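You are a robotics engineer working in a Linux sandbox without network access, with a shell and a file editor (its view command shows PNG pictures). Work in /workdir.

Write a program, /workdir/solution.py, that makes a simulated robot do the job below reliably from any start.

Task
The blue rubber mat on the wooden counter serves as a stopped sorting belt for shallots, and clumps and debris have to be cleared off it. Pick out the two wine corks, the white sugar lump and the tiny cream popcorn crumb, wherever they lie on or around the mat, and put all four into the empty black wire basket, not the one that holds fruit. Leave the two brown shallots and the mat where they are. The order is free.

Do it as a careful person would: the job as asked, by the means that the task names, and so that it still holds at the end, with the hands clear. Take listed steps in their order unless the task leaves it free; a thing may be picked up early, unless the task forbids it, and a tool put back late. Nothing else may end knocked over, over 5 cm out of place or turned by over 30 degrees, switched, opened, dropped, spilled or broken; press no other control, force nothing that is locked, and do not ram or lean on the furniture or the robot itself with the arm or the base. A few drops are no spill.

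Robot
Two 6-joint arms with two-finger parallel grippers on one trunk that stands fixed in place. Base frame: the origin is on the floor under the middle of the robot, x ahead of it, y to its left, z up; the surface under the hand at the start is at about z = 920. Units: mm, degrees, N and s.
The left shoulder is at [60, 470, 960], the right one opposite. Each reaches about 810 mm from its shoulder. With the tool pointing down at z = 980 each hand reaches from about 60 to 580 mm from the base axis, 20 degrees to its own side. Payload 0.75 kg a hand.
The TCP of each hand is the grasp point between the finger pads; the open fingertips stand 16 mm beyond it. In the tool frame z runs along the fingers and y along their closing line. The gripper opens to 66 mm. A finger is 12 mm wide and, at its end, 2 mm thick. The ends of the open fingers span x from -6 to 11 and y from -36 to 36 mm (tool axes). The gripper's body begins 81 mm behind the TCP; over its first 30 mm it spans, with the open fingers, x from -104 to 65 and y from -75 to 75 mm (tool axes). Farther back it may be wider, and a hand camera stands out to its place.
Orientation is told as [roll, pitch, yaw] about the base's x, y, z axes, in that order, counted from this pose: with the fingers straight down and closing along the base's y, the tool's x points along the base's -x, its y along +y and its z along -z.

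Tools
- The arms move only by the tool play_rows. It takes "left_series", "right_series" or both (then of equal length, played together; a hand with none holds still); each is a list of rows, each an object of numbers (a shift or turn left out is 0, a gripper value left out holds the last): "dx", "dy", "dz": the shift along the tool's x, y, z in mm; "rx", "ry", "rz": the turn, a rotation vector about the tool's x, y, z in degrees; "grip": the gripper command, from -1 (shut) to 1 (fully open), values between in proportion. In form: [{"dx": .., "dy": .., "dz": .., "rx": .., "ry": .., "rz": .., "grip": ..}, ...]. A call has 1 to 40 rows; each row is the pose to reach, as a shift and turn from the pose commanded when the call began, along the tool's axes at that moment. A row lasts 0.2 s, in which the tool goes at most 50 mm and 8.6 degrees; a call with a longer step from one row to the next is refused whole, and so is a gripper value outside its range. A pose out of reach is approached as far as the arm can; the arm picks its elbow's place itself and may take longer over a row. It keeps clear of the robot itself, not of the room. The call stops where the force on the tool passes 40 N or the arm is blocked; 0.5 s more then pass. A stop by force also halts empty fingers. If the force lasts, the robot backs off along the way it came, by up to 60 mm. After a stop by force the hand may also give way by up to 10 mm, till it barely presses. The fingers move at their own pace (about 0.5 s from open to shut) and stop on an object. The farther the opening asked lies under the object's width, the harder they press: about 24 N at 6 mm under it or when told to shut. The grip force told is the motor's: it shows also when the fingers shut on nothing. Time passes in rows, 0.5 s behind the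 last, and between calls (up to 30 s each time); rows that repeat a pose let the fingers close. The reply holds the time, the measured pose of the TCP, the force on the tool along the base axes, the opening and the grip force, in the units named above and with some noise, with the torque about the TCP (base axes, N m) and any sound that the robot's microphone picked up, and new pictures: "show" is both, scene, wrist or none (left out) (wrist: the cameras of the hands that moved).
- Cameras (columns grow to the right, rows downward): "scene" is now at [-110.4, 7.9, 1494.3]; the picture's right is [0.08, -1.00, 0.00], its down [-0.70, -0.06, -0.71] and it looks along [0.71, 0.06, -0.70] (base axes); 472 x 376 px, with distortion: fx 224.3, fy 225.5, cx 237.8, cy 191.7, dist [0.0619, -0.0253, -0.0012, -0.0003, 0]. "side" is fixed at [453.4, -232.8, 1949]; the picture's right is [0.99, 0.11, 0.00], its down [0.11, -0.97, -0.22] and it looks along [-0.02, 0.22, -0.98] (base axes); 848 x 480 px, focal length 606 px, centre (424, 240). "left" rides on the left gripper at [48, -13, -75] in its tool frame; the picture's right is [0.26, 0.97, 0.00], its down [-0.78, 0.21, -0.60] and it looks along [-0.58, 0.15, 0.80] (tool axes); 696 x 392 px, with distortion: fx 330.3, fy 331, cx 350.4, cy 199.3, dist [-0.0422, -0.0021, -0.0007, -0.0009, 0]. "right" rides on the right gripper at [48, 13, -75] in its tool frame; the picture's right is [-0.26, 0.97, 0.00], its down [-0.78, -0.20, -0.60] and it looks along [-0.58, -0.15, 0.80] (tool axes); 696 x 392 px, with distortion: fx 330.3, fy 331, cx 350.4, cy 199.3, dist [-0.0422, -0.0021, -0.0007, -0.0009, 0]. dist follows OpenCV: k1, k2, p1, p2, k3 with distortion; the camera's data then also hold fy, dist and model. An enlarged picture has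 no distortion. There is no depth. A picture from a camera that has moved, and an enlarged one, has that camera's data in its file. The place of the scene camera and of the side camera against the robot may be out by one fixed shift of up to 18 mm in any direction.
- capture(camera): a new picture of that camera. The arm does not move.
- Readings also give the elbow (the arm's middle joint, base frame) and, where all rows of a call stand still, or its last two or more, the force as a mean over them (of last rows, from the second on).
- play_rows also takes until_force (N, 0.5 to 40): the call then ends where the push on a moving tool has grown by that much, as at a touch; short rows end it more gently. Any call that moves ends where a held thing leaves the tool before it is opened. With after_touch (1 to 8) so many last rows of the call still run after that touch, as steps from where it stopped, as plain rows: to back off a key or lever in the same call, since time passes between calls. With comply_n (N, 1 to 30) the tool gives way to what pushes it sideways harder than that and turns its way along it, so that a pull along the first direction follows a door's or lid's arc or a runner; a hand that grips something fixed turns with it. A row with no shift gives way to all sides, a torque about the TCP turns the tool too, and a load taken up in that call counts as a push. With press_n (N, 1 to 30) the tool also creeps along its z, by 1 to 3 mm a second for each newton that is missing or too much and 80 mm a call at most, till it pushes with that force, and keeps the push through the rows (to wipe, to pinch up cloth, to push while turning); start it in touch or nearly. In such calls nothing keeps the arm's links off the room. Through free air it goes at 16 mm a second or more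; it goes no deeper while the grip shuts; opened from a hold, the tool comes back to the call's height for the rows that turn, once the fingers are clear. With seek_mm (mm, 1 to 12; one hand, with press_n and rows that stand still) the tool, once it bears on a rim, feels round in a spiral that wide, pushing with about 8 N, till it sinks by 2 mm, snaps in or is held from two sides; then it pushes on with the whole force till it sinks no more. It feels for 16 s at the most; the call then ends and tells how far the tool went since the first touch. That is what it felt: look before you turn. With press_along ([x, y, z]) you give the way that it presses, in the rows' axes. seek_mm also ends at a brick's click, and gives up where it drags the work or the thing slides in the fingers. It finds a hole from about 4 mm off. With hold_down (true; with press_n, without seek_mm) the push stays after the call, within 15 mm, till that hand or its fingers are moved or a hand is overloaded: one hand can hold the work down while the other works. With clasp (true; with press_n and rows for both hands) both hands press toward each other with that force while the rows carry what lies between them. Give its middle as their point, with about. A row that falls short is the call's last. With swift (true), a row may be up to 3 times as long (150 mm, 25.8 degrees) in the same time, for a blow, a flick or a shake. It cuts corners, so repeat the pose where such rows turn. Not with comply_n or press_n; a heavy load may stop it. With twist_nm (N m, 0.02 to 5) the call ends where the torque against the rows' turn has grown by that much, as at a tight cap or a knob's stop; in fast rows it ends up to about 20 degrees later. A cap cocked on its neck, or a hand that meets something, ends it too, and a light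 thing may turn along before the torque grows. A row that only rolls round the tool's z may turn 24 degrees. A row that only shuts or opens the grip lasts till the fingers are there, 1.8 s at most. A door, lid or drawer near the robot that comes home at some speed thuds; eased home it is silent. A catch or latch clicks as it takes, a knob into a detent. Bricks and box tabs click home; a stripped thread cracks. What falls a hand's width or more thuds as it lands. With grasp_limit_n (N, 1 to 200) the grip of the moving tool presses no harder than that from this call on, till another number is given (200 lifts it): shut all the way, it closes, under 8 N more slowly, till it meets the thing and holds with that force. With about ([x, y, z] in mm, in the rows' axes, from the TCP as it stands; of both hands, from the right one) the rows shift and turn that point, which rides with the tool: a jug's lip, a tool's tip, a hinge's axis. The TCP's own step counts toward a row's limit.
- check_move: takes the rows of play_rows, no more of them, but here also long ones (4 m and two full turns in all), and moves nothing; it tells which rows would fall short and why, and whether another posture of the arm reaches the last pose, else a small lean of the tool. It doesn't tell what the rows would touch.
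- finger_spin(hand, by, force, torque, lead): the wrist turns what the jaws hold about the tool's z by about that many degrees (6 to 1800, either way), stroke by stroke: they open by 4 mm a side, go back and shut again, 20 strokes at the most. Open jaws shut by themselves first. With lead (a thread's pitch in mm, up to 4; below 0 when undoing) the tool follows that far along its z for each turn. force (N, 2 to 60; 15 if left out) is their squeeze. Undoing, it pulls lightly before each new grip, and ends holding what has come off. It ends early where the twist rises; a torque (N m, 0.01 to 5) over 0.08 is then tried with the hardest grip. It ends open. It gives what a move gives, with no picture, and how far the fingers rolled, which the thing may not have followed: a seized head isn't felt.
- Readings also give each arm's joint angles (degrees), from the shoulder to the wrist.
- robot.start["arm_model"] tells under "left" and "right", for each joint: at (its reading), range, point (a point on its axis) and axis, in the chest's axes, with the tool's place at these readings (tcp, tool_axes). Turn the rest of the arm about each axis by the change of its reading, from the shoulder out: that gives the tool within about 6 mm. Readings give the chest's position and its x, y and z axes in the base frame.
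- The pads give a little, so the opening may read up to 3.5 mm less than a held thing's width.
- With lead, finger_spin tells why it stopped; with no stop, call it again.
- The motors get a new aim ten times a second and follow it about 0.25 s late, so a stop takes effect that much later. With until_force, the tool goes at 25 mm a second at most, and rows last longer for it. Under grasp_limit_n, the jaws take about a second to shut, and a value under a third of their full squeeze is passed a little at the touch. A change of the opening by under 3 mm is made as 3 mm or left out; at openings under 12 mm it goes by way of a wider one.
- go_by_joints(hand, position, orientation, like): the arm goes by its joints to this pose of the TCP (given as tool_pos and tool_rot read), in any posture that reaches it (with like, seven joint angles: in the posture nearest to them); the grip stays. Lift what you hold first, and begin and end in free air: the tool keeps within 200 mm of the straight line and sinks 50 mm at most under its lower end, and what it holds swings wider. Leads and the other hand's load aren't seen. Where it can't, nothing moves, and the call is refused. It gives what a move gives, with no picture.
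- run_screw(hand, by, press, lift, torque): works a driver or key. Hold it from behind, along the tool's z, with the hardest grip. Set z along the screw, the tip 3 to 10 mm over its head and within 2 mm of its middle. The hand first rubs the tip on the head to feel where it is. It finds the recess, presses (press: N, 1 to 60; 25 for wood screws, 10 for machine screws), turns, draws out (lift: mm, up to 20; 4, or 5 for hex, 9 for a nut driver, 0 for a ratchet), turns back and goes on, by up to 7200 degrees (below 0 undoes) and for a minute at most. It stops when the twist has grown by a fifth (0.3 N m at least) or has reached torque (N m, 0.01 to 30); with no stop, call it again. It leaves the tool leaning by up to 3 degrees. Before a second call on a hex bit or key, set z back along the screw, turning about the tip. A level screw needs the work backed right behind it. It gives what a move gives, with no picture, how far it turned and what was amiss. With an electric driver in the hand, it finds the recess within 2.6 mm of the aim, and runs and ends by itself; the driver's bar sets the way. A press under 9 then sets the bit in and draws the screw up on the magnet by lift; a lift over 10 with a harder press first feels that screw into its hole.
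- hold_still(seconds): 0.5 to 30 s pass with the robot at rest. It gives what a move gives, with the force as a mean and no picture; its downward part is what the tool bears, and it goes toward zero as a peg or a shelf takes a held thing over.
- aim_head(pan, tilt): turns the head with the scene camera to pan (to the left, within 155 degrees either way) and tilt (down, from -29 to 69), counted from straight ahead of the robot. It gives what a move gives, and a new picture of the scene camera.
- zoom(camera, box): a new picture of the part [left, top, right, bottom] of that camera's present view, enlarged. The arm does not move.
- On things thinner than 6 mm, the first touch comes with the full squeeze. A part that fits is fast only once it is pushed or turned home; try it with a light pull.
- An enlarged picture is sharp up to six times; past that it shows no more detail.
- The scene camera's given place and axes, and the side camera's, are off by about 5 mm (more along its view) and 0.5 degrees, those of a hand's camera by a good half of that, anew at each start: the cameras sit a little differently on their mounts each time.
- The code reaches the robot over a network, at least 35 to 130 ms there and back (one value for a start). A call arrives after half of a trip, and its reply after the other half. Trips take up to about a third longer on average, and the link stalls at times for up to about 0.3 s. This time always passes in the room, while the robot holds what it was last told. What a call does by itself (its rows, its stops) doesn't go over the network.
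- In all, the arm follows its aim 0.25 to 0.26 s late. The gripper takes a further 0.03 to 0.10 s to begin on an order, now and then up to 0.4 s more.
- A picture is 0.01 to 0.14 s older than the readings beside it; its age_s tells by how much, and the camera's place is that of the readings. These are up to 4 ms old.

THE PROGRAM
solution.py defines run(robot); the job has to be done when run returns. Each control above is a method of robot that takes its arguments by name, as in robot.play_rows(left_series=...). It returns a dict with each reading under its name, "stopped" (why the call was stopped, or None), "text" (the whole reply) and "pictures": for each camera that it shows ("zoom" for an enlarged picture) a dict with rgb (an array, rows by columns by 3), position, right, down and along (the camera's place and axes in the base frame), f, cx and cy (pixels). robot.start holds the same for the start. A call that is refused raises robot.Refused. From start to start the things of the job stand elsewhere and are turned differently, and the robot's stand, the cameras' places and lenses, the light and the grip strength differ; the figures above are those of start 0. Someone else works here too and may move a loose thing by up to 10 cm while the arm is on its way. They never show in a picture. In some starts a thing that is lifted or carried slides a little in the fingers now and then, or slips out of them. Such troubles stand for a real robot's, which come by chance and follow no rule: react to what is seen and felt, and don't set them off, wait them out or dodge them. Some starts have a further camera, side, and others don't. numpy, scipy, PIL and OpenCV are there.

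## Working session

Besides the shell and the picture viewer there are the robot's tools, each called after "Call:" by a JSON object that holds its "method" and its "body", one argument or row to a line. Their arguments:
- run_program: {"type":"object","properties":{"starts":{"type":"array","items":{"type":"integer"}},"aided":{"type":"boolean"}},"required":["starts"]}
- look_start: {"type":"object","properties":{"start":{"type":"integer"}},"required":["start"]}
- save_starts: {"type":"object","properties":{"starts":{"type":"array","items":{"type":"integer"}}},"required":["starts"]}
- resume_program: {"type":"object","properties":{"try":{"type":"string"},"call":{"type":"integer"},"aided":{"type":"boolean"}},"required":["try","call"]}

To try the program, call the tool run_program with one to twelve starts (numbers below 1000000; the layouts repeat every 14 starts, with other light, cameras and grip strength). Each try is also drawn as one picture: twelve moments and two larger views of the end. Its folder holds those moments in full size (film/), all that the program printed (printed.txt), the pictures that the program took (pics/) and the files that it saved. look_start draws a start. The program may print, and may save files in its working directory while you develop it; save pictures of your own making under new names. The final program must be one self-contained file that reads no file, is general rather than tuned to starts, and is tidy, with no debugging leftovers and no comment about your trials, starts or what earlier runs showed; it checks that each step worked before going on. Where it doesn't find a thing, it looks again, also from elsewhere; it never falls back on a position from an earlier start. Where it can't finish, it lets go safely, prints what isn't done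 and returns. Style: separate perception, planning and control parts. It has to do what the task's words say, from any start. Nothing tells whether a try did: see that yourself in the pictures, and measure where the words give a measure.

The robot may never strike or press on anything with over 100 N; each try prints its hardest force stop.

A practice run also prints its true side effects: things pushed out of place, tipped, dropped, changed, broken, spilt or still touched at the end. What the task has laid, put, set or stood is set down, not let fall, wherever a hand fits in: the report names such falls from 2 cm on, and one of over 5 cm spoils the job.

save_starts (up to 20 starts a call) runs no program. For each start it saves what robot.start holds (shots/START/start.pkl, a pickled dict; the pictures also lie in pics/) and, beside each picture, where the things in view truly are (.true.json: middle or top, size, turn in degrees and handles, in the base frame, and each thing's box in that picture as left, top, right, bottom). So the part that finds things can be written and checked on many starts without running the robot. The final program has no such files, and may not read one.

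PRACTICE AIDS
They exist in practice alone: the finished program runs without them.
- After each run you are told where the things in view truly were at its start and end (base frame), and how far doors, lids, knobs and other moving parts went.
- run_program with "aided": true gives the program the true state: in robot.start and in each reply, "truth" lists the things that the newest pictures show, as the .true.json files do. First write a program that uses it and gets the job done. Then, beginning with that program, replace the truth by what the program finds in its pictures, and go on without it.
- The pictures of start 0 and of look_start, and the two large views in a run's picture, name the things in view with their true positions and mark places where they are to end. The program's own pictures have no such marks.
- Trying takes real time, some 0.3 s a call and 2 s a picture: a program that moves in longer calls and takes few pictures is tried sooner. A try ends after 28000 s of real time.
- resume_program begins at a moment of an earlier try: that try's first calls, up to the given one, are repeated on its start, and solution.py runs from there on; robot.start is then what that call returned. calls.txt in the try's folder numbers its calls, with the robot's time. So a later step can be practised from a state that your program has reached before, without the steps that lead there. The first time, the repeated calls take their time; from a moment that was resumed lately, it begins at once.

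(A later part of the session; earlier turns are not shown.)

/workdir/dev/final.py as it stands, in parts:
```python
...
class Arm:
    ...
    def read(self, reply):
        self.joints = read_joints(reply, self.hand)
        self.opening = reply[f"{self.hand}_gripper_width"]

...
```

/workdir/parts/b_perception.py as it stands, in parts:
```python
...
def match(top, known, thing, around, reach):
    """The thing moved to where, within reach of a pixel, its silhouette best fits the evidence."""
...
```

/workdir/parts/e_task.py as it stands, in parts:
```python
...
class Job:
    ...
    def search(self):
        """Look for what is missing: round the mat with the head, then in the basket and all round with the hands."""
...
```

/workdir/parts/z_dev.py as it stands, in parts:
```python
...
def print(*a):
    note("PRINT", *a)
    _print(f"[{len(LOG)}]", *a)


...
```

View /workdir/dev/view/m.png

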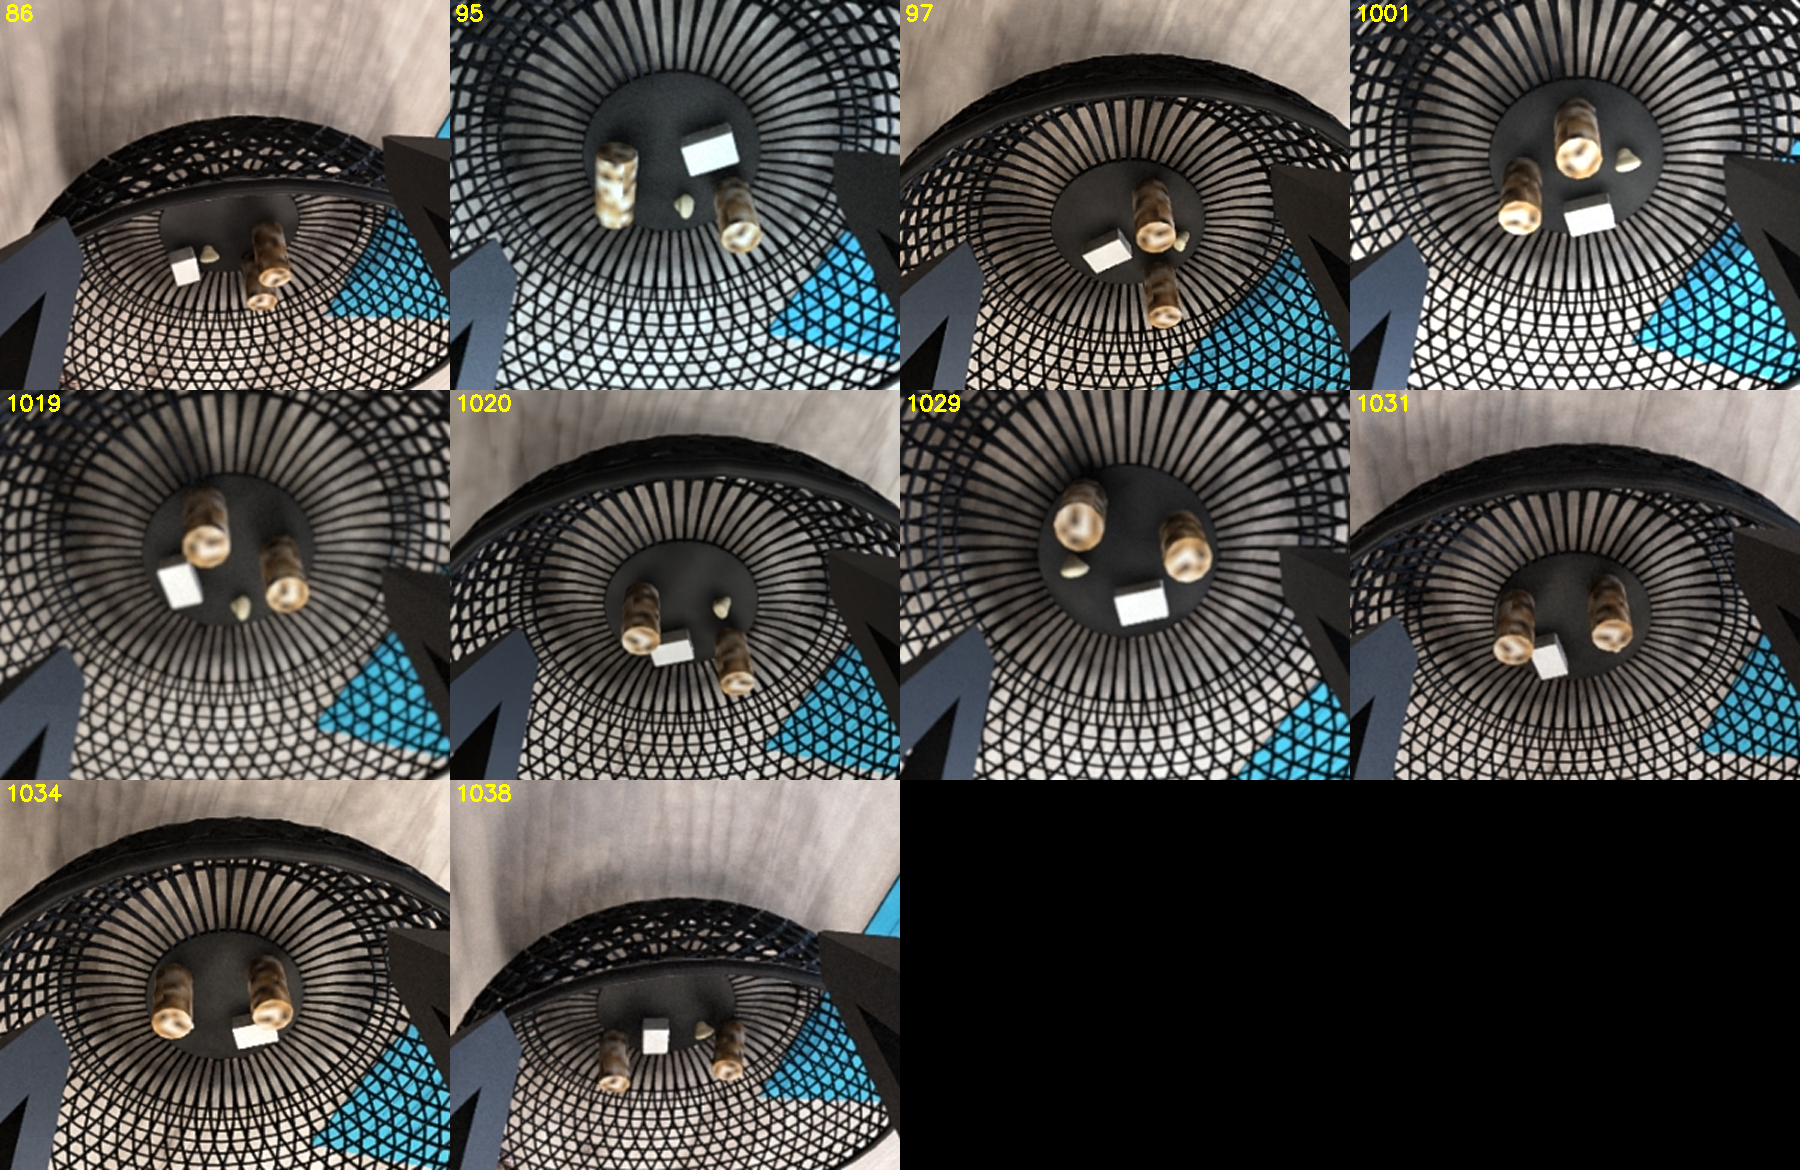

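```bash
cd /workdir; echo 1019; awk '{n=substr($0,2,3)+0} n>=95 && n<=140' runs/023_start1019/log.txt | cut -c1-230; echo 1029;  awk '{n=substr($0,2,3)+0} n>=95 && n<=116' runs/023_start1029/log.txt | cut -c1-230; echo 95; awk '{n=substr($0,2,3)+0} n>=145 && n<=215' runs/023_start95/log.txt | grep -v follow | cut -c1-230
```

```text
1019
[ 95  156.2] found Basket popco(555,-102 y169 s0.76)
[ 95  156.2] see_basket STORED popco(555,-102 y169 s0.76)
[ 96  159.9] follow right to [ 260. -470. 1160.] err [ 1.3 -2.  -1.4] F [8.7, 1.6, 7.3] w 66.0
[ 98  159.9] found Counte cork(310,57 y0 s0.94) cork(425,148 y0 s0.91) shall(392,287 y81 s0.82) shall(595,290 y90 s0.89) sugar(371,148 y12 s0.90)
[ 98  159.9] survey MAP cork(310,57 y0 s0.94) cork(425,148 y0 s0.91) shall(392,287 y81 s0.82) shall(595,290 y90 s0.89) sugar(371,148 y12 s0.90) | stored popco(555,-102 y169 s0.76)
[ 98  159.9] next_transfer taker right cost 7.7 diff 1.6
[ 98  159.9] >line_up left sugar(371,148 y12 s0.90) yaw 11 lean 14 open 44 bend 73 cost 0.7
[ 99  165.4] follow left to [ 332.   147.  1077.4] err [ 1.8 -3.2  1.3] F [-9.4, 14.2, -7.9] w 44.2
[101  167.7] follow left to [ 339.5  136.7 1013.8] err [-1.5 -0.2  0.6] F [-1.8, 0.8, 4.0] w 44.2
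[103  168.9] found Counte cork(424,148 y0 s0.94) shall(594,290 y87 s0.84) sugar(370,147 y9 s0.94) shall(391,285 y90 s0.73)
[104  170.4] follow left to [ 337.6  136.4 1013.2] err [-0.2 -1.6 -1. ] F [10.9, -15.9, 5.5] w 44.2
[104  170.4] REACH left sugar(370,147 y9 s0.94) yaw 10 lean 14 open 44 bend 74 cost 0.7 tcp [370.3 146.8 944.2]
[105  173.2] follow left to [355.3 140.2 945.8] err [ 1.3  0.5 -0. ] F [-1.3, 2.7, 2.6] w 44.2
[106  174.6] follow left to [356.7 140.5 940.6] err [ 0.5 -0.4  1.3] F [1.2, -2.6, 7.2] w 44.2
[106  174.6] approach left err [ 0.5 -0.4  1.3] joints [ 0.1 -0.2 -0.  -0.1 -0.2  0. ] force [1.2, -2.6, 7.2]
[107  177.3] grip left (0, 12) width 0.0 force 11.5
[108  178.9] grip left (np.float64(44.07918678617006),) width 44.0 force 0.0
[109  181.3] follow left to [ 337.6  136.4 1013.2] err [-0.4  1.  -0.5] F [0.6, 0.5, -10.1] w 44.0
[109  181.3] PRINT Setback: no sure hold of the sugar lump, with the fingers 0 mm apart.
[110  185.1] follow left to [ 260.  470. 1160.] err [ 2.   1.9 -0.1] F [9.8, -1.3, 8.0] w 44.0
[112  185.1] found Counte cork(310,57 y0 s0.94) cork(425,148 y0 s0.91) shall(595,291 y90 s0.89) sugar(415,57 y9 s0.91) shall(392,287 y81 s0.83)
[112  185.1] survey MAP cork(310,57 y0 s0.94) cork(425,148 y0 s0.91) shall(595,291 y90 s0.89) sugar(415,57 y9 s0.91) shall(392,287 y81 s0.83) | stored popco(555,-102 y169 s0.76)
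[112  185.1] next_transfer taker None cost 3.8 diff 2.7
[112  185.1] >line_up right sugar(415,57 y9 s0.91) yaw 18 lean 26 open 48 bend 35 cost 2.7
[113  192.2] follow right to [ 367.9   24.8 1077.1] err [2.6 2.2 3. ] F [-11.5, -24.3, -11.9] w 48.6
[114  192.2] sight_basket [ 530.7 -120.8] 0.25 from [ 530.7 -120.8]
[115  194.5] follow right to [ 372.2   33.3 1010.7] err [-0.8  0.3 -3. ] F [-7.4, -16.7, -4.4] w 48.6
[117  195.6] found Counte cork(425,149 y0 s0.90) sugar(414,58 y9 s0.94)
[118  196.9] follow right to [ 370.8   33.4 1010.7] err [ 1.5 -0.  -4.7] F [5.7, 11.1, -2.5] w 48.6
[118  196.9] REACH right sugar(414,58 y9 s0.94) yaw 19 lean 26 open 48 bend 35 cost 2.8 tcp [410.8  56.9 944.8]
[119  199.6] follow right to [399.5  42.9 948. ] err [-2.5 -0.4 10.5] F [-10.7, -17.4, -2.4] w 48.6
[119  199.6] approach right err [-4.7 -1.1 15.4] joints [ 0.3 -2.1  1.2  0.2  0.   0. ] force [-10.7, -17.4, -2.4]
[120  201.6] follow right to [ 370.8   33.4 1010.7] err [-0.  -1.3 -6.6] F [0.5, -0.8, -9.3] w 48.6
[120  201.6] PRINT Setback: something holds the right hand back from the sugar lump.
[121  206.8] follow right to [ 260. -470. 1160.] err [ 0.9  0.3 -2.9] F [9.8, 0.7, 9.4] w 48.6
[123  206.8] found Counte cork(310,57 y0 s0.94) shall(595,291 y90 s0.89) shall(392,287 y81 s0.83) cork(425,148 y0 s0.91) sugar(415,57 y9 s0.91)
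[123  206.8] survey MAP cork(310,57 y0 s0.94) shall(595,291 y90 s0.89) shall(392,287 y81 s0.83) cork(425,148 y0 s0.91) sugar(415,57 y9 s0.91) | stored popco(555,-102 y169 s0.76)
[123  206.8] next_transfer taker right cost 8.4 diff 2.5
[123  206.8] >line_up left sugar(415,57 y9 s0.91) yaw -81 lean 14 open 53 bend 51 cost 0.2
[124  212.9] follow left to [ 393.3   76.  1082.9] err [-2.1 -1.4 -1.4] F [-13.8, 16.3, -8.9] w 53.0
[126  215.2] follow left to [ 401.2   68.1 1019.4] err [2.4 0.1 3.3] F [-13.4, 12.3, -4.9] w 53.0
[128  216.4] found Counte sugar(413,56 y9 s0.94)
[129  217.7] follow left to [ 399.7   66.9 1019.5] err [ 0.5 -0.1 -3.2] F [18.2, -17.6, 7.1] w 53.0
[129  217.7] REACH left sugar(413,56 y9 s0.94) yaw -81 lean 14 open 53 bend 51 cost 0.2 tcp [413.4  56.5 944.2]
[130  220.5] follow left to [403.6  50.1 952. ] err [-1.6 -1.7  1.2] F [4.7, -3.2, 6.9] w 53.0
[131  221.7] follow left to [403.6  50.1 952. ] err [-1.3  0.4 -1.3] F [3.6, -4.3, 4.3] w 53.0
[132  223.0] follow left to [403.9  48.8 946.7] err [0.4 0.7 1.9] F [-11.6, 11.8, -0.1] w 53.0
[133  224.2] follow left to [403.9  48.8 946.7] err [ 0.7 -0.2  1.1] F [-15.1, 15.8, -4.1] w 53.0
[133  224.2] approach left err [ 0.7 -0.2  1.1] joints [ 0.1 -0.1  0.  -0.2 -0.2  0.1] force [-15.1, 15.8, -4.1]
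[134  226.5] grip left (0, 12) width 26.3 force 10.9
[134  226.5] lift upright
[135  229.0] follow left to [ 408.    44.6 1010. ] err [-1.9  1.4 -4.9] F [-1.1, 2.1, -9.5] w 26.3
[136  231.7] follow left to [ 375.5   44.8 1004. ] err [ 0.8 -0.4  1. ] F [16.1, -19.0, 4.5] w 26.3
[138  233.4] follow left to [374.4  46.3 981.1] err [-1.3  0.3  2.9] F [3.6, -2.3, 7.7] w 26.3
[139  233.4] REACH left sugar(382,57 y45 s0.94) yaw -45 lean 13 open 39 bend 63 cost 1.6 tcp [381.9  57.1 945.5]
[140  235.9] follow left to [371.7  49.8 949.3] err [ 1.3 -1.2 -1.1] F [0.9, -2.2, 5.4] w 26.3
1029
[ 96  155.8] found Counte cork(503,139 y0 s0.90) popco(375,229 y0 s0.84) cork(555,158 y0 s0.92) shall(599,288 y90 s0.89) shall(397,285 y81 s0.83)
[ 96  155.8] survey MAP cork(503,139 y0 s0.90) popco(375,229 y0 s0.84) cork(555,158 y0 s0.92) shall(599,288 y90 s0.89) shall(397,285 y81 s0.83) | stored sugar(467,-130 y133 s0.85)
[ 96  155.8] next_transfer taker right cost 7.2 diff 1.0
[ 96  155.8] >line_up left popco(375,229 y0 s0.84) yaw -90 lean -2 open 37 bend 77 cost 0.7
[ 97  161.8] follow left to [ 350.9  222.7 1078.2] err [-0.  -1.1  3.1] F [-9.7, 9.2, -5.9] w 37.4
[ 99  164.2] follow left to [ 361.5  213.8 1017. ] err [-0.5  1.5 -3.3] F [-3.7, 2.4, 3.3] w 37.4
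[101  165.3] found Counte popco(373,229 y0 s0.85)
[102  166.9] follow left to [ 359.8  213.  1016.7] err [ 1.7 -1.1  2.3] F [-11.1, 11.1, -5.8] w 37.4
[102  166.9] REACH left popco(373,229 y0 s0.85) yaw -91 lean -3 open 37 bend 77 cost 0.7 tcp [373.1 224.7 942.6]
[103  169.7] follow left to [360.  216.2 947.1] err [-1.1  1.6 -1. ] F [0.7, -0.8, 6.7] w 37.4
[104  170.8] follow left to [360.  216.2 947.1] err [ 0.7 -1.   1.5] F [-10.6, 8.6, -2.1] w 37.4
[105  172.2] follow left to [360.  216.5 941.8] err [-0.1  0.3 -0.9] F [0.2, -1.8, 6.1] w 37.4
[105  172.2] approach left err [-0.1  0.3 -0.9] joints [ 0.   0.   0.1  0.  -0.1 -0. ] force [0.2, -1.8, 6.1]
[106  178.2] grip left (0, 5) width 24.1 force 3.0
[107  180.4] grip left (np.float64(36.998008302591415),) width 37.1 force 0.1
[108  182.7] follow left to [ 359.8  213.  1016.7] err [-0.7 -2.3  0.4] F [2.9, -0.7, -8.4] w 37.4
[108  182.7] PRINT Setback: no sure hold of the popcorn crumb, with the fingers 24 mm apart.
[109  187.1] follow left to [ 260.  470. 1160.] err [-0.4  0.7 -0.1] F [8.8, -1.4, 8.3] w 37.4
[111  187.1] found Counte cork(503,139 y0 s0.90) cork(555,158 y0 s0.92) shall(598,287 y90 s0.89) shall(397,285 y81 s0.83) popco(376,229 y0 s0.85)
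[111  187.1] survey MAP cork(503,139 y0 s0.90) cork(555,158 y0 s0.92) shall(598,287 y90 s0.89) shall(397,285 y81 s0.83) popco(376,229 y0 s0.85) | stored sugar(467,-130 y133 s0.85)
[111  187.1] next_transfer taker right cost 7.6 diff 1.4
[111  187.1] >line_up left popco(376,229 y0 s0.85) yaw 32 lean 21 open 37 bend 86 cost 1.1
[112  191.8] follow left to [ 328.9  218.3 1077.2] err [-2.4 -0.3  0. ] F [-7.2, 9.3, -5.0] w 37.4
[114  194.1] follow left to [ 337.9  206.4 1012.4] err [ 2.  -0.2  2.3] F [-4.6, 4.2, 2.3] w 37.4
[116  195.3] found Counte shall(397,282 y75 s0.84) popco(375,229 y0 s0.84) cork*(513,136 y171 s0.77)
95
[147  256.6] found Counte cork(300,38 y0 s0.95) cork(417,130 y0 s0.91) shall(585,273 y90 s0.90) shall(383,269 y81 s0.83)
[147  256.6] survey MAP cork(300,38 y0 s0.95) cork(417,130 y0 s0.91) shall(585,273 y90 s0.90) shall(383,269 y81 s0.83) | stored popco(544,-122 y167 s0.82) sugar(509,-122 y124 s0.81)
[147  256.6] next_transfer taker None cost 0.3 diff 0.0
[147  256.6] >line_up right cork(300,38 y0 s0.95) yaw 65 lean 15 open 48 bend 43 cost 0.0
[149  263.2] sight_basket [ 523.1 -139.2] 0.18 from [ 523.1 -139.2]
[152  266.7] found Counte cork(299,38 y0 s0.94) cork(416,130 y0 s0.92) shall(382,267 y90 s0.77)
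[153  268.3] REACH right cork(299,38 y0 s0.94) yaw 65 lean 15 open 48 bend 44 cost 0.0 tcp [299.   37.6 958.4]
[155  272.8] approach right err [-0.2 -0.3 -0.6] joints [ 0.1 -0.1  0.3 -0.2 -0.2  0.3] force [1.4, 4.2, 6.9]
[156  276.1] grip right (0, 14) width 0.0 force 0.1
[157  277.5] grip right (np.float64(47.92630419890702),) width 47.9 force 0.0
[158  280.0] PRINT Setback: no sure hold of the cork, with the fingers 0 mm apart.
[161  284.8] found Counte shall(585,273 y90 s0.90) cork(417,130 y0 s0.92) shall(383,269 y81 s0.83) cork*(367,78 y30 s0.90)
[161  284.8] survey MAP shall(585,273 y90 s0.90) cork(417,130 y0 s0.92) shall(383,269 y81 s0.83) cork*(367,78 y30 s0.90) | stored popco(544,-122 y167 s0.82) sugar(509,-122 y124 s0.81)
[161  284.8] next_transfer taker None cost 1.6 diff 0.6
[161  284.8] >line_up right cork*(367,78 y30 s0.90) yaw 31 lean 30 open 49 bend 40 cost 0.6
[163  291.1] sight_basket [ 523.1 -140.2] 0.35 from [ 523.1 -139.2]
[166  294.8] found Counte cork(417,130 y0 s0.94) cork*(366,78 y30 s0.91)
[167  296.7] REACH right cork*(366,78 y30 s0.91) yaw 31 lean 30 open 49 bend 40 cost 0.6 tcp [362.8  75.7 947.9]
[169  301.0] approach right err [ 0.6 -0.3  0.4] joints [-0.1 -0.1  0.2  0.  -0.2  0.1] force [-0.1, -0.4, 4.5]
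[170  303.6] grip right (0, 14) width 20.9 force 12.5
[170  303.6] lift upright
[175  312.5] REACH right cork*(542,-164 y12 s0.91) yaw 14 lean 25 open 34 bend 60 cost 0.9 tcp [ 538.9 -164.2  950.8]
[178  318.9] approach right err [ 0.6 -0.8  0.1] joints [-0.1  0.  -0.1  0.1  0.1  0. ] force [-0.2, 0.0, 4.3]
[179  320.3] grip right (33.9,) width 33.8 force 0.1
[184  329.1] found Basket popco(544,-122 y167 s0.82) sugar(508,-122 y130 s0.80) cork*(543,-165 y15 s0.84)
[184  329.1] see_basket STORED cork*(543,-165 y15 s0.84) popco(544,-122 y167 s0.82) sugar(508,-122 y130 s0.80)
[187  333.0] found Counte shall(585,273 y90 s0.90) shall(383,269 y81 s0.83) cork(417,130 y0 s0.91)
[187  333.0] survey MAP shall(585,273 y90 s0.90) shall(383,269 y81 s0.83) cork(417,130 y0 s0.91) | stored cork*(543,-165 y15 s0.84) popco(544,-122 y167 s0.82) sugar(508,-122 y130 s0.80)
[187  333.0] next_transfer taker None cost 7.0 diff 2.5
[187  333.0] >line_up right cork(417,130 y0 s0.91) yaw 59 lean 45 open 48 bend 38 cost 2.5
[189  340.2] sight_basket [ 523.1 -139.2] 0.25 from [ 523.1 -139.2]
[192  344.0] found Counte cork(416,131 y0 s0.95) shall(381,267 y99 s0.64)
[193  346.5] REACH right cork(416,131 y0 s0.95) yaw 60 lean 45 open 48 bend 38 cost 2.5 tcp [411.9 124.4 956.4]
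[195  350.8] approach right err [-0.5  0.1  2.7] joints [ 0.2 -0.5  0.7 -0.6 -0.7  0.7] force [-7.6, -12.5, 2.5]
[196  353.9] grip right (0, 14) width 20.9 force 12.2
[196  353.9] lift upright
[201  362.5] REACH right cork(532,-96 y164 s0.95) yaw 44 lean 40 open 34 bend 69 cost 4.4 tcp [ 527.3 -100.   959.5]
[203  367.8] approach right err [-1.1  0.4  0.3] joints [ 0.1 -0.1  0.2 -0.2 -0.1 -0.2] force [0.0, 0.3, 5.0]
[204  369.3] grip right (33.9,) width 33.8 force 0.1
[209  378.5] found Basket cork*(542,-165 y15 s0.83) popco(544,-122 y167 s0.84) sugar(508,-122 y130 s0.80) cork(531,-97 y164 s0.89)
[209  378.5] see_basket STORED cork(531,-97 y164 s0.89) popco(544,-122 y167 s0.84) cork*(542,-165 y15 s0.83) sugar(508,-122 y130 s0.80)
[212  382.5] found Counte shall(585,273 y90 s0.90) shall(383,269 y81 s0.83)
[212  382.5] survey MAP shall(585,273 y90 s0.90) shall(383,269 y81 s0.83) | stored cork(531,-97 y164 s0.89) popco(544,-122 y167 s0.84) cork*(542,-165 y15 s0.83) sugar(508,-122 y130 s0.80)
[212  382.5] PRINT Done: both corks, the sugar lump and the popcorn crumb are in the basket.
```

```bash
cd /workdir; python3 - <<'E'
import re,glob
rows=[]
for f in sorted(glob.glob('runs/017_*/log.txt')+glob.glob('runs/023_*/log.txt')):
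    L=open(f).read().split('\n'); last=None
    for i,l in enumerate(L):
        if 'REACH' in l: reach=l
        m=re.match(r'\[\s*(\d+)\s+([\d.]+)\] approach (\w+) err \[(.*?)\]',l)
        if m: last=(float(m[2]),m[4].split()[2])
        m=re.match(r'\[\s*(\d+)\s+([\d.]+)\] grip (\w+) \(0, 5\) width ([\d.]+) force ([\d.]+)',l)
        if m: rows.append((f[5:-8],m[3][0],re.search(r'lean (-?\d+)',reach)[1],last[1],round(float(m[2])-last[0],1),m[4],m[5]))
for r in rows: print(*r,sep='\t')
E
```

```text
017_start70	r	32	0.1	2.6	14.4	4.6
017_start70	r	33	2.7	3.0	9.2	7.0
017_start72	l	26	-0.4	3.0	8.6	13.8
017_start72	r	37	1.	3.0	10.6	10.9
017_start74	r	43	0.3	2.9	7.0	24.3
017_start75	l	19	1.2	2.9	11.0	7.4
017_start75	r	40	-1.	3.0	8.5	16.7
017_start78	l	20	-1.1	3.0	8.6	16.0
017_start78	r	35	1.8	2.9	10.8	10.1
017_start83	l	13	-0.5	2.8	14.6	4.7
017_start83	l	-5	1.4	3.5	10.9	6.8
017_start83	r	38	0.1	3.0	9.5	4.3
023_start1001	l	-3	0.4	3.0	11.1	6.1
023_start1001	r	17	-1.8	2.9	14.4	3.8
023_start1001	r	20	-2.	2.8	11.1	5.4
023_start1019	l	16	-0.	3.0	11.2	5.3
023_start1019	r	23	-0.8	4.0	9.3	5.4
023_start1020	l	20	0.1	2.6	14.4	4.8
023_start1020	l	10	-0.8	4.2	8.7	12.0
023_start1020	r	19	1.2	2.8	14.2	2.7
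023_start1020	r	26	2.	3.0	8.6	13.7
023_start1029	l	-3	-0.9	6.0	24.1	3.0
023_start1029	l	21	0.1	3.2	9.1	8.8
023_start1029	r	17	-1.6	2.6	14.3	3.1
023_start1029	r	20	0.1	2.8	11.5	4.1
023_start1031	l	36	-0.8	3.4	11.2	5.7
023_start1031	r	20	-2.	4.0	8.9	11.2
023_start1034	l	20	-0.4	2.6	14.5	5.2
023_start1034	l	9	-1.4	3.1	8.8	11.2
023_start1034	r	29	2.1	2.9	11.2	5.5
023_start1038	l	25	1.4	3.0	8.7	11.7
023_start1038	r	37	2.1	3.3	11.0	4.8
023_start86	l	11	-0.3	3.0	9.0	9.9
023_start86	r	41	0.5	2.8	11.5	3.8
023_start95	l	16	-0.	3.1	10.6	6.4
023_start95	r	23	-0.3	3.1	9.5	5.1
023_start97	l	14	-1.7	2.9	14.6	4.8
023_start97	l	-5	0.	2.9	11.5	3.3
023_start97	r	36	0.7	3.2	9.2	6.1
```

Call:
{"method": "run_program", "body": {
  "starts": [100,101,102,103,104,105,106,107,108,109,110,111]
}}

```text
start 100: the program ran to its end; ended at 394 s after 219 calls; force stops 0; side effects: none; picture: runs/024_start100/film.png
truly, at the start (base frame, mm): wine cork middle [462.0, 19.0, 944.0], turned -151.0 degrees; mesh basket middle [695.0, -166.0, 973.0], turned -93.0 degrees; wine cork middle [568.0, 128.0, 944.0], turned 25.0 degrees; popcorn crumb middle [463.0, 173.0, 928.0], turned 152.0 degrees; sugar lump middle [666.0, 183.0, 929.0], turned 115.0 degrees; shallot middle [546.0, 227.0, 937.0], turned -90.0 degrees; apple middle [686.0, -476.0, 956.0], turned -95.0 degrees; drying mat middle [625.0, 125.0, 921.0], turned -90.0 degrees
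truly, at the end (base frame, mm): wine cork middle [732.0, -199.0, 945.0], turned 170.0 degrees; mesh basket middle [695.0, -166.0, 973.0], turned -93.0 degrees; wine cork middle [701.0, -120.0, 947.0], turned 10.0 degrees; sugar lump middle [719.0, -171.0, 930.0], turned 101.0 degrees; shallot middle [546.0, 227.0, 937.0], turned -90.0 degrees
truly, parts that move: peninsula cabinet top drawer slides from 0 (shut) to 434 (open) mm: 0 at the start, 0 to 0 on the way, 0 at the end
[220] Done: both corks, the sugar lump and the popcorn crumb are in the basket.
cpu 31 s, robot time 393 s, calls 220

start 101: the program ran to its end; ended at 400 s after 238 calls; force stops 0; side effects: none; picture: runs/024_start101/film.png
truly, at the start (base frame, mm): wine cork middle [592.0, 56.0, 944.0], turned -19.0 degrees; mesh basket middle [600.0, -108.0, 973.0], turned -178.0 degrees; wine cork middle [541.0, 195.0, 944.0], turned -65.0 degrees; popcorn crumb middle [487.0, 204.0, 928.0], turned 158.0 degrees; sugar lump middle [534.0, 80.0, 929.0], turned -13.0 degrees; shallot middle [500.0, 277.0, 937.0], turned -90.0 degrees; apple middle [640.0, -426.0, 956.0], turned -95.0 degrees; fruit basket middle [689.0, -435.0, 988.0], turned -90.0 degrees; apple middle [681.0, -491.0, 957.0], turned -87.0 degrees
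truly, at the end (base frame, mm): wine cork middle [505.0, -141.0, 945.0], turned 2.0 degrees; mesh basket middle [522.0, -163.0, 973.0], turned -178.0 degrees; wine cork middle [499.0, -198.0, 945.0], turned -84.0 degrees; popcorn crumb middle [534.0, -186.0, 929.0], turned 116.0 degrees; sugar lump middle [551.0, -150.0, 930.0], turned -57.0 degrees; shallot middle [500.0, 277.0, 937.0], turned -90.0 degrees; apple middle [640.0, -426.0, 956.0], turned -95.0 degrees
truly, parts that move: peninsula cabinet top drawer slides from 0 (shut) to 434 (open) mm: 0 at the start, 0 to 0 on the way, 0 at the end
[239] Done: both corks, the sugar lump and the popcorn crumb are in the basket.
cpu 32 s, robot time 399 s, calls 239

start 102: the program ran to its end; ended at 342 s after 187 calls; force stops 0; side effects: none; picture: runs/024_start102/film.png
truly, at the start (base frame, mm): wine cork middle [422.0, 86.0, 944.0], turned -72.0 degrees; mesh basket middle [403.0, -115.0, 973.0], turned 173.0 degrees; wine cork middle [464.0, 128.0, 944.0], turned 57.0 degrees; popcorn crumb middle [382.0, 150.0, 928.0], turned 87.0 degrees; sugar lump middle [381.0, 218.0, 929.0], turned -152.0 degrees; apple middle [492.0, -426.0, 956.0], turned -95.0 degrees; shallot middle [352.0, 277.0, 937.0], turned -90.0 degrees; fruit basket middle [541.0, -435.0, 988.0], turned -90.0 degrees; apple middle [533.0, -491.0, 957.0], turned -87.0 degrees; drying mat middle [431.0, 175.0, 921.0], turned -90.0 degrees; apple middle [550.0, -384.0, 959.0], turned -72.0 degrees; orange middle [595.0, -443.0, 961.0], turned -91.0 degrees; shallot middle [555.0, 281.0, 936.0], turned -90.0 degrees
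truly, at the end (base frame, mm): wine cork middle [415.0, -96.0, 945.0], turned -82.0 degrees; mesh basket middle [404.0, -114.0, 973.0], turned 173.0 degrees; wine cork middle [370.0, -111.0, 945.0], turned 84.0 degrees; popcorn crumb middle [431.0, -120.0, 929.0], turned 130.0 degrees; sugar lump middle [401.0, -142.0, 930.0], turned -151.0 degrees; apple middle [492.0, -426.0, 956.0], turned -95.0 degrees; shallot middle [352.0, 277.0, 937.0], turned -90.0 degrees; fruit basket middle [541.0, -435.0, 988.0], turned -90.0 degrees; apple middle [533.0, -491.0, 957.0], turned -87.0 degrees; apple middle [550.0, -384.0, 959.0], turned -72.0 degrees; orange middle [595.0, -443.0, 961.0], turned -91.0 degrees; drying mat middle [431.0, 175.0, 921.0], turned -90.0 degrees; shallot middle [555.0, 281.0, 936.0], turned -90.0 degrees
truly, parts that move: peninsula cabinet top drawer slides from 0 (shut) to 434 (open) mm: 0 at the start, 0 to 0 on the way, 0 at the end
[60] Setback: no sure hold of the popcorn crumb, with the fingers 14 mm apart.
[188] Done: both corks, the sugar lump and the popcorn crumb are in the basket.
cpu 27 s, robot time 342 s, calls 188

start 103: the program ran to its end; ended at 433 s after 242 calls; force stops 0; side effects: none; picture: runs/024_start103/film.png
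truly, at the start (base frame, mm): wine cork middle [485.0, 278.0, 944.0], turned -133.0 degrees; mesh basket middle [602.0, -30.0, 973.0], turned -90.0 degrees; wine cork middle [618.0, 129.0, 944.0], turned -7.0 degrees; popcorn crumb middle [573.0, 224.0, 928.0], turned -141.0 degrees; sugar lump middle [574.0, 134.0, 929.0], turned -104.0 degrees; shallot middle [463.0, 377.0, 937.0], turned -90.0 degrees; apple middle [603.0, -326.0, 956.0], turned -95.0 degrees; drying mat middle [542.0, 275.0, 921.0], turned -90.0 degrees; apple middle [644.0, -391.0, 957.0], turned -87.0 degrees; fruit basket middle [652.0, -335.0, 988.0], turned -90.0 degrees
truly, at the end (base frame, mm): wine cork middle [649.0, -43.0, 945.0], turned 169.0 degrees; mesh basket middle [602.0, -30.0, 973.0], turned -90.0 degrees; wine cork middle [602.0, 7.0, 945.0], turned 15.0 degrees; popcorn crumb middle [623.0, -50.0, 929.0], turned -158.0 degrees; sugar lump middle [623.0, -22.0, 930.0], turned -155.0 degrees; shallot middle [463.0, 377.0, 937.0], turned -90.0 degrees; drying mat middle [542.0, 275.0, 921.0], turned -90.0 degrees; apple middle [603.0, -326.0, 956.0], turned -95.0 degrees; apple middle [644.0, -391.0, 957.0], turned -87.0 degrees
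truly, parts that move: peninsula cabinet top drawer slides from 0 (shut) to 434 (open) mm: 0 at the start, 0 to 0 on the way, 0 at the end
[243] Done: both corks, the sugar lump and the popcorn crumb are in the basket.
cpu 35 s, robot time 432 s, calls 243

start 104: the program ran to its end; ended at 310 s after 182 calls; force stops 0; side effects: none; picture: runs/024_start104/film.png
truly, at the start (base frame, mm): wine cork middle [390.0, -14.0, 944.0], turned 160.0 degrees; mesh basket middle [559.0, -213.0, 973.0], turned 93.0 degrees; wine cork middle [630.0, 74.0, 944.0], turned -38.0 degrees; popcorn crumb middle [411.0, 39.0, 928.0], turned 79.0 degrees; sugar lump middle [434.0, -12.0, 929.0], turned -143.0 degrees; apple middle [593.0, -526.0, 956.0], turned -95.0 degrees; fruit basket middle [642.0, -535.0, 988.0], turned -90.0 degrees; shallot middle [453.0, 177.0, 937.0], turned -90.0 degrees; apple middle [651.0, -484.0, 959.0], turned -72.0 degrees; apple middle [634.0, -591.0, 957.0], turned -87.0 degrees
truly, at the end (base frame, mm): wine cork middle [573.0, -240.0, 945.0], turned 133.0 degrees; mesh basket middle [559.0, -213.0, 973.0], turned 93.0 degrees; wine cork middle [529.0, -221.0, 945.0], turned -103.0 degrees; popcorn crumb middle [547.0, -189.0, 929.0], turned 30.0 degrees; sugar lump middle [588.0, -201.0, 930.0], turned -154.0 degrees; apple middle [593.0, -526.0, 956.0], turned -95.0 degrees; shallot middle [453.0, 177.0, 937.0], turned -90.0 degrees; fruit basket middle [642.0, -535.0, 988.0], turned -90.0 degrees; apple middle [651.0, -484.0, 959.0], turned -72.0 degrees; apple middle [634.0, -591.0, 957.0], turned -87.0 degrees
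truly, parts that move: peninsula cabinet top drawer slides from 0 (shut) to 434 (open) mm: 0 at the start, 0 to 0 on the way, 0 at the end
[134] Setback: something holds the left hand back from the cork.
[183] Done: both corks, the sugar lump and the popcorn crumb are in the basket.
cpu 27 s, robot time 310 s, calls 183

start 105: the program ran to its end; ended at 449 s after 259 calls; force stops 0; side effects: none; picture: runs/024_start105/film.png
truly, at the start (base frame, mm): wine cork middle [489.0, 131.0, 944.0], turned 27.0 degrees; mesh basket middle [509.0, -112.0, 973.0], turned 173.0 degrees; wine cork middle [542.0, 151.0, 944.0], turned -77.0 degrees; popcorn crumb middle [360.0, 220.0, 928.0], turned -164.0 degrees; sugar lump middle [433.0, 208.0, 929.0], turned 87.0 degrees; shallot middle [383.0, 277.0, 937.0], turned -90.0 degrees; apple middle [523.0, -426.0, 956.0], turned -95.0 degrees; fruit basket middle [572.0, -435.0, 988.0], turned -90.0 degrees; apple middle [564.0, -491.0, 957.0], turned -87.0 degrees; drying mat middle [462.0, 175.0, 921.0], turned -90.0 degrees; apple middle [581.0, -384.0, 959.0], turned -72.0 degrees; orange middle [626.0, -443.0, 961.0], turned -91.0 degrees; shallot middle [586.0, 281.0, 936.0], turned -90.0 degrees
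truly, at the end (base frame, mm): wine cork middle [487.0, -92.0, 945.0], turned -21.0 degrees; mesh basket middle [508.0, -111.0, 973.0], turned 173.0 degrees; wine cork middle [489.0, -148.0, 945.0], turned -147.0 degrees; popcorn crumb middle [525.0, -135.0, 929.0], turned -148.0 degrees; sugar lump middle [534.0, -94.0, 930.0], turned 39.0 degrees; shallot middle [383.0, 277.0, 937.0], turned -90.0 degrees; apple middle [523.0, -426.0, 956.0], turned -95.0 degrees; fruit basket middle [572.0, -435.0, 988.0], turned -90.0 degrees; apple middle [564.0, -491.0, 957.0], turned -87.0 degrees; apple middle [581.0, -384.0, 959.0], turned -72.0 degrees; orange middle [626.0, -443.0, 961.0], turned -91.0 degrees; drying mat middle [462.0, 175.0, 921.0], turned -90.0 degrees; shallot middle [586.0, 281.0, 936.0], turned -90.0 degrees
truly, parts that move: peninsula cabinet top drawer slides from 0 (shut) to 434 (open) mm: 0 at the start, 0 to 0 on the way, 0 at the end
[132] Setback: no sure hold of the popcorn crumb, with the fingers 14 mm apart.
[260] Done: both corks, the sugar lump and the popcorn crumb are in the basket.
cpu 35 s, robot time 448 s, calls 260

start 106: the program ran to its end; ended at 436 s after 242 calls; force stops 0; side effects: none; picture: runs/024_start106/film.png
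truly, at the start (base frame, mm): wine cork middle [428.0, 76.0, 944.0], turned -148.0 degrees; mesh basket middle [655.0, -80.0, 973.0], turned -90.0 degrees; wine cork middle [600.0, 210.0, 944.0], turned 41.0 degrees; popcorn crumb middle [496.0, 248.0, 928.0], turned -78.0 degrees; sugar lump middle [678.0, 117.0, 929.0], turned 11.0 degrees; shallot middle [516.0, 327.0, 937.0], turned -90.0 degrees; apple middle [656.0, -376.0, 956.0], turned -95.0 degrees; drying mat middle [595.0, 225.0, 921.0], turned -90.0 degrees; apple middle [697.0, -441.0, 957.0], turned -87.0 degrees; fruit basket middle [705.0, -385.0, 988.0], turned -90.0 degrees
truly, at the end (base frame, mm): wine cork middle [694.0, -86.0, 945.0], turned 180.0 degrees; mesh basket middle [655.0, -80.0, 973.0], turned -90.0 degrees; wine cork middle [653.0, -33.0, 945.0], turned 23.0 degrees; popcorn crumb middle [670.0, -105.0, 929.0], turned -76.0 degrees; sugar lump middle [667.0, -57.0, 930.0], turned -40.0 degrees; shallot middle [516.0, 327.0, 937.0], turned -90.0 degrees
truly, parts that move: peninsula cabinet top drawer slides from 0 (shut) to 434 (open) mm: 0 at the start, 0 to 0 on the way, 0 at the end
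[140] Setback: no sure hold of the popcorn crumb, with the fingers 14 mm apart.
[243] Done: both corks, the sugar lump and the popcorn crumb are in the basket.
cpu 37 s, robot time 435 s, calls 243

start 107: the program ran to its end; ended at 358 s after 205 calls; force stops 0; side effects: none; picture: runs/024_start107/film.png
truly, at the start (base frame, mm): wine cork middle [400.0, 52.0, 944.0], turned -90.0 degrees; mesh basket middle [610.0, -213.0, 973.0], turned -90.0 degrees; wine cork middle [496.0, 55.0, 944.0], turned -94.0 degrees; popcorn crumb middle [560.0, 57.0, 928.0], turned 167.0 degrees; sugar lump middle [514.0, 107.0, 929.0], turned -16.0 degrees; apple middle [611.0, -509.0, 956.0], turned -95.0 degrees; shallot middle [471.0, 194.0, 937.0], turned -90.0 degrees; fruit basket middle [660.0, -518.0, 988.0], turned -90.0 degrees; apple middle [652.0, -574.0, 957.0], turned -87.0 degrees; apple middle [669.0, -467.0, 959.0], turned -72.0 degrees
truly, at the end (base frame, mm): wine cork middle [493.0, -234.0, 945.0], turned -140.0 degrees; mesh basket middle [526.0, -210.0, 973.0], turned -89.0 degrees; wine cork middle [517.0, -184.0, 945.0], turned -98.0 degrees; popcorn crumb middle [551.0, -196.0, 929.0], turned -151.0 degrees; sugar lump middle [541.0, -234.0, 930.0], turned 28.0 degrees; apple middle [611.0, -509.0, 956.0], turned -95.0 degrees; shallot middle [471.0, 194.0, 937.0], turned -90.0 degrees; fruit basket middle [660.0, -518.0, 988.0], turned -90.0 degrees
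[104] Setback: something holds the right hand back from the sugar lump.
[206] Done: both corks, the sugar lump and the popcorn crumb are in the basket.
cpu 31 s, robot time 358 s, calls 206

start 108: the program ran to its end; ended at 342 s after 199 calls; force stops 0; side effects: none; picture: runs/024_start108/film.png
truly, at the start (base frame, mm): wine cork middle [437.0, 69.0, 944.0], turned 123.0 degrees; mesh basket middle [516.0, -180.0, 973.0], turned -90.0 degrees; wine cork middle [575.0, 10.0, 944.0], turned 83.0 degrees; popcorn crumb middle [401.0, 77.0, 928.0], turned 131.0 degrees; sugar lump middle [491.0, 171.0, 929.0], turned 170.0 degrees; apple middle [517.0, -476.0, 956.0], turned -95.0 degrees; fruit basket middle [566.0, -485.0, 988.0], turned -90.0 degrees; apple middle [558.0, -541.0, 957.0], turned -87.0 degrees; shallot middle [377.0, 227.0, 937.0], turned -90.0 degrees; apple middle [575.0, -434.0, 959.0], turned -72.0 degrees; orange middle [620.0, -493.0, 961.0], turned -91.0 degrees; shallot middle [580.0, 231.0, 936.0], turned -90.0 degrees; drying mat middle [456.0, 125.0, 921.0], turned -90.0 degrees
truly, at the end (base frame, mm): wine cork middle [491.0, -200.0, 945.0], turned 54.0 degrees; mesh basket middle [516.0, -180.0, 973.0], turned -90.0 degrees; wine cork middle [538.0, -201.0, 945.0], turned 46.0 degrees; popcorn crumb middle [540.0, -166.0, 929.0], turned 122.0 degrees; sugar lump middle [506.0, -155.0, 930.0], turned 117.0 degrees; apple middle [517.0, -476.0, 956.0], turned -95.0 degrees; shallot middle [377.0, 227.0, 937.0], turned -90.0 degrees; fruit basket middle [566.0, -485.0, 988.0], turned -90.0 degrees; apple middle [558.0, -541.0, 957.0], turned -87.0 degrees; apple middle [575.0, -434.0, 959.0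], turned -72.0 degrees; orange middle [620.0, -493.0, 961.0], turned -91.0 degrees
truly, parts that move: peninsula cabinet top drawer slides from 0 (shut) to 434 (open) mm: 0 at the start, 0 to 0 on the way, 0 at the end
[200] Done: both corks, the sugar lump and the popcorn crumb are in the basket.
cpu 26 s, robot time 341 s, calls 200

start 109: the program ran to its end; ended at 350 s after 197 calls; force stops 0; side effects: none; picture: runs/024_start109/film.png
truly, at the start (base frame, mm): wine cork middle [298.0, 46.0, 944.0], turned -126.0 degrees; mesh basket middle [520.0, -130.0, 973.0], turned -90.0 degrees; wine cork middle [413.0, 137.0, 944.0], turned -174.0 degrees; popcorn crumb middle [503.0, 172.0, 928.0], turned -117.0 degrees; sugar lump middle [359.0, 136.0, 929.0], turned 100.0 degrees; shallot middle [381.0, 277.0, 937.0], turned -90.0 degrees; apple middle [521.0, -426.0, 956.0], turned -95.0 degrees; fruit basket middle [570.0, -435.0, 988.0], turned -90.0 degrees; apple middle [562.0, -491.0, 957.0], turned -87.0 degrees; drying mat middle [460.0, 175.0, 921.0], turned -90.0 degrees; apple middle [579.0, -384.0, 959.0], turned -72.0 degrees; orange middle [624.0, -443.0, 961.0], turned -91.0 degrees; shallot middle [584.0, 281.0, 936.0], turned -90.0 degrees
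truly, at the end (base frame, mm): wine cork middle [539.0, -152.0, 945.0], turned -154.0 degrees; mesh basket middle [520.0, -130.0, 973.0], turned -90.0 degrees; wine cork middle [528.0, -92.0, 945.0], turned 155.0 degrees; popcorn crumb middle [544.0, -115.0, 929.0], turned -145.0 degrees; sugar lump middle [504.0, -111.0, 930.0], turned 40.0 degrees; shallot middle [381.0, 277.0, 937.0], turned -90.0 degrees; apple middle [521.0, -426.0, 956.0], turned -95.0 degrees; fruit basket middle [570.0, -435.0, 988.0], turned -90.0 degrees; apple middle [562.0, -491.0, 957.0], turned -87.0 degrees; apple middle [579.0, -384.0, 959.0], turned -72.0 degrees; orange middle [624.0, -443.0, 961.0], turned -91.0 degrees; drying mat middle [460.0, 175.0, 921.0], turned -90.0 degrees; shallot middle [584.0, 281.0, 936.0], turned -90.0 degrees
truly, parts that move: peninsula cabinet top drawer slides from 0 (shut) to 434 (open) mm: 0 at the start, 0 to 0 on the way, 0 at the end
[198] Done: both corks, the sugar lump and the popcorn crumb are in the basket.
cpu 28 s, robot time 349 s, calls 198

start 110: the program ran to its end; ended at 414 s after 245 calls; force stops 0; side effects: none; picture: runs/024_start110/film.png
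truly, at the start (base frame, mm): wine cork middle [364.0, 114.0, 944.0], turned -58.0 degrees; mesh basket middle [560.0, -111.0, 973.0], turned -90.0 degrees; wine cork middle [667.0, 181.0, 944.0], turned 138.0 degrees; popcorn crumb middle [389.0, 171.0, 928.0], turned 92.0 degrees; sugar lump middle [514.0, 97.0, 929.0], turned -42.0 degrees; shallot middle [421.0, 296.0, 937.0], turned -90.0 degrees; apple middle [561.0, -407.0, 956.0], turned -95.0 degrees; drying mat middle [500.0, 194.0, 921.0], turned -90.0 degrees; fruit basket middle [610.0, -416.0, 988.0], turned -90.0 degrees; apple middle [602.0, -472.0, 957.0], turned -87.0 degrees; apple middle [619.0, -365.0, 959.0], turned -72.0 degrees; orange middle [664.0, -424.0, 961.0], turned -91.0 degrees; shallot middle [624.0, 300.0, 936.0], turned -90.0 degrees
truly, at the end (base frame, mm): wine cork middle [547.0, -142.0, 945.0], turned -106.0 degrees; mesh basket middle [560.0, -111.0, 973.0], turned -90.0 degrees; wine cork middle [528.0, -87.0, 945.0], turned 95.0 degrees; sugar lump middle [566.0, -84.0, 930.0], turned -53.0 degrees; shallot middle [421.0, 296.0, 937.0], turned -90.0 degrees; apple middle [561.0, -407.0, 956.0], turned -95.0 degrees; fruit basket middle [610.0, -416.0, 988.0], turned -90.0 degrees; apple middle [602.0, -472.0, 957.0], turned -87.0 degrees; apple middle [619.0, -365.0, 959.0], turned -72.0 degrees; drying mat middle [500.0, 194.0, 921.0], turned -90.0 degrees
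[116] Setback: no sure hold of the popcorn crumb, with the fingers 14 mm apart.
[246] Done: both corks, the sugar lump and the popcorn crumb are in the basket.
cpu 34 s, robot time 413 s, calls 246

start 111: the program ran to its end; ended at 432 s after 239 calls; force stops 0; side effects: none; picture: runs/024_start111/film.png
truly, at the start (base frame, mm): wine cork middle [406.0, 230.0, 944.0], turned 94.0 degrees; mesh basket middle [534.0, -59.0, 973.0], turned -179.0 degrees; wine cork middle [562.0, 316.0, 944.0], turned 111.0 degrees; popcorn crumb middle [512.0, 299.0, 928.0], turned 108.0 degrees; sugar lump middle [551.0, 132.0, 929.0], turned -115.0 degrees; shallot middle [471.0, 331.0, 937.0], turned -90.0 degrees; apple middle [611.0, -372.0, 956.0], turned -95.0 degrees; drying mat middle [550.0, 229.0, 921.0], turned -90.0 degrees; apple middle [652.0, -437.0, 957.0], turned -87.0 degrees; fruit basket middle [660.0, -381.0, 988.0], turned -90.0 degrees; apple middle [669.0, -330.0, 959.0], turned -72.0 degrees
truly, at the end (base frame, mm): wine cork middle [505.0, -53.0, 945.0], turned 144.0 degrees; mesh basket middle [534.0, -59.0, 973.0], turned -179.0 degrees; wine cork middle [533.0, -96.0, 945.0], turned 93.0 degrees; sugar lump middle [559.0, -63.0, 930.0], turned -125.0 degrees; shallot middle [471.0, 331.0, 937.0], turned -90.0 degrees; apple middle [611.0, -372.0, 956.0], turned -95.0 degrees; apple middle [652.0, -437.0, 957.0], turned -87.0 degrees; fruit basket middle [660.0, -381.0, 988.0], turned -90.0 degrees
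truly, parts that move: peninsula cabinet top drawer slides from 0 (shut) to 434 (open) mm: 0 at the start, 0 to 0 on the way, 0 at the end
[91] Setback: no sure hold of the popcorn crumb, with the fingers 14 mm apart.
[240] Done: both corks, the sugar lump and the popcorn crumb are in the basket.
cpu 34 s, robot time 431 s, calls 240
```

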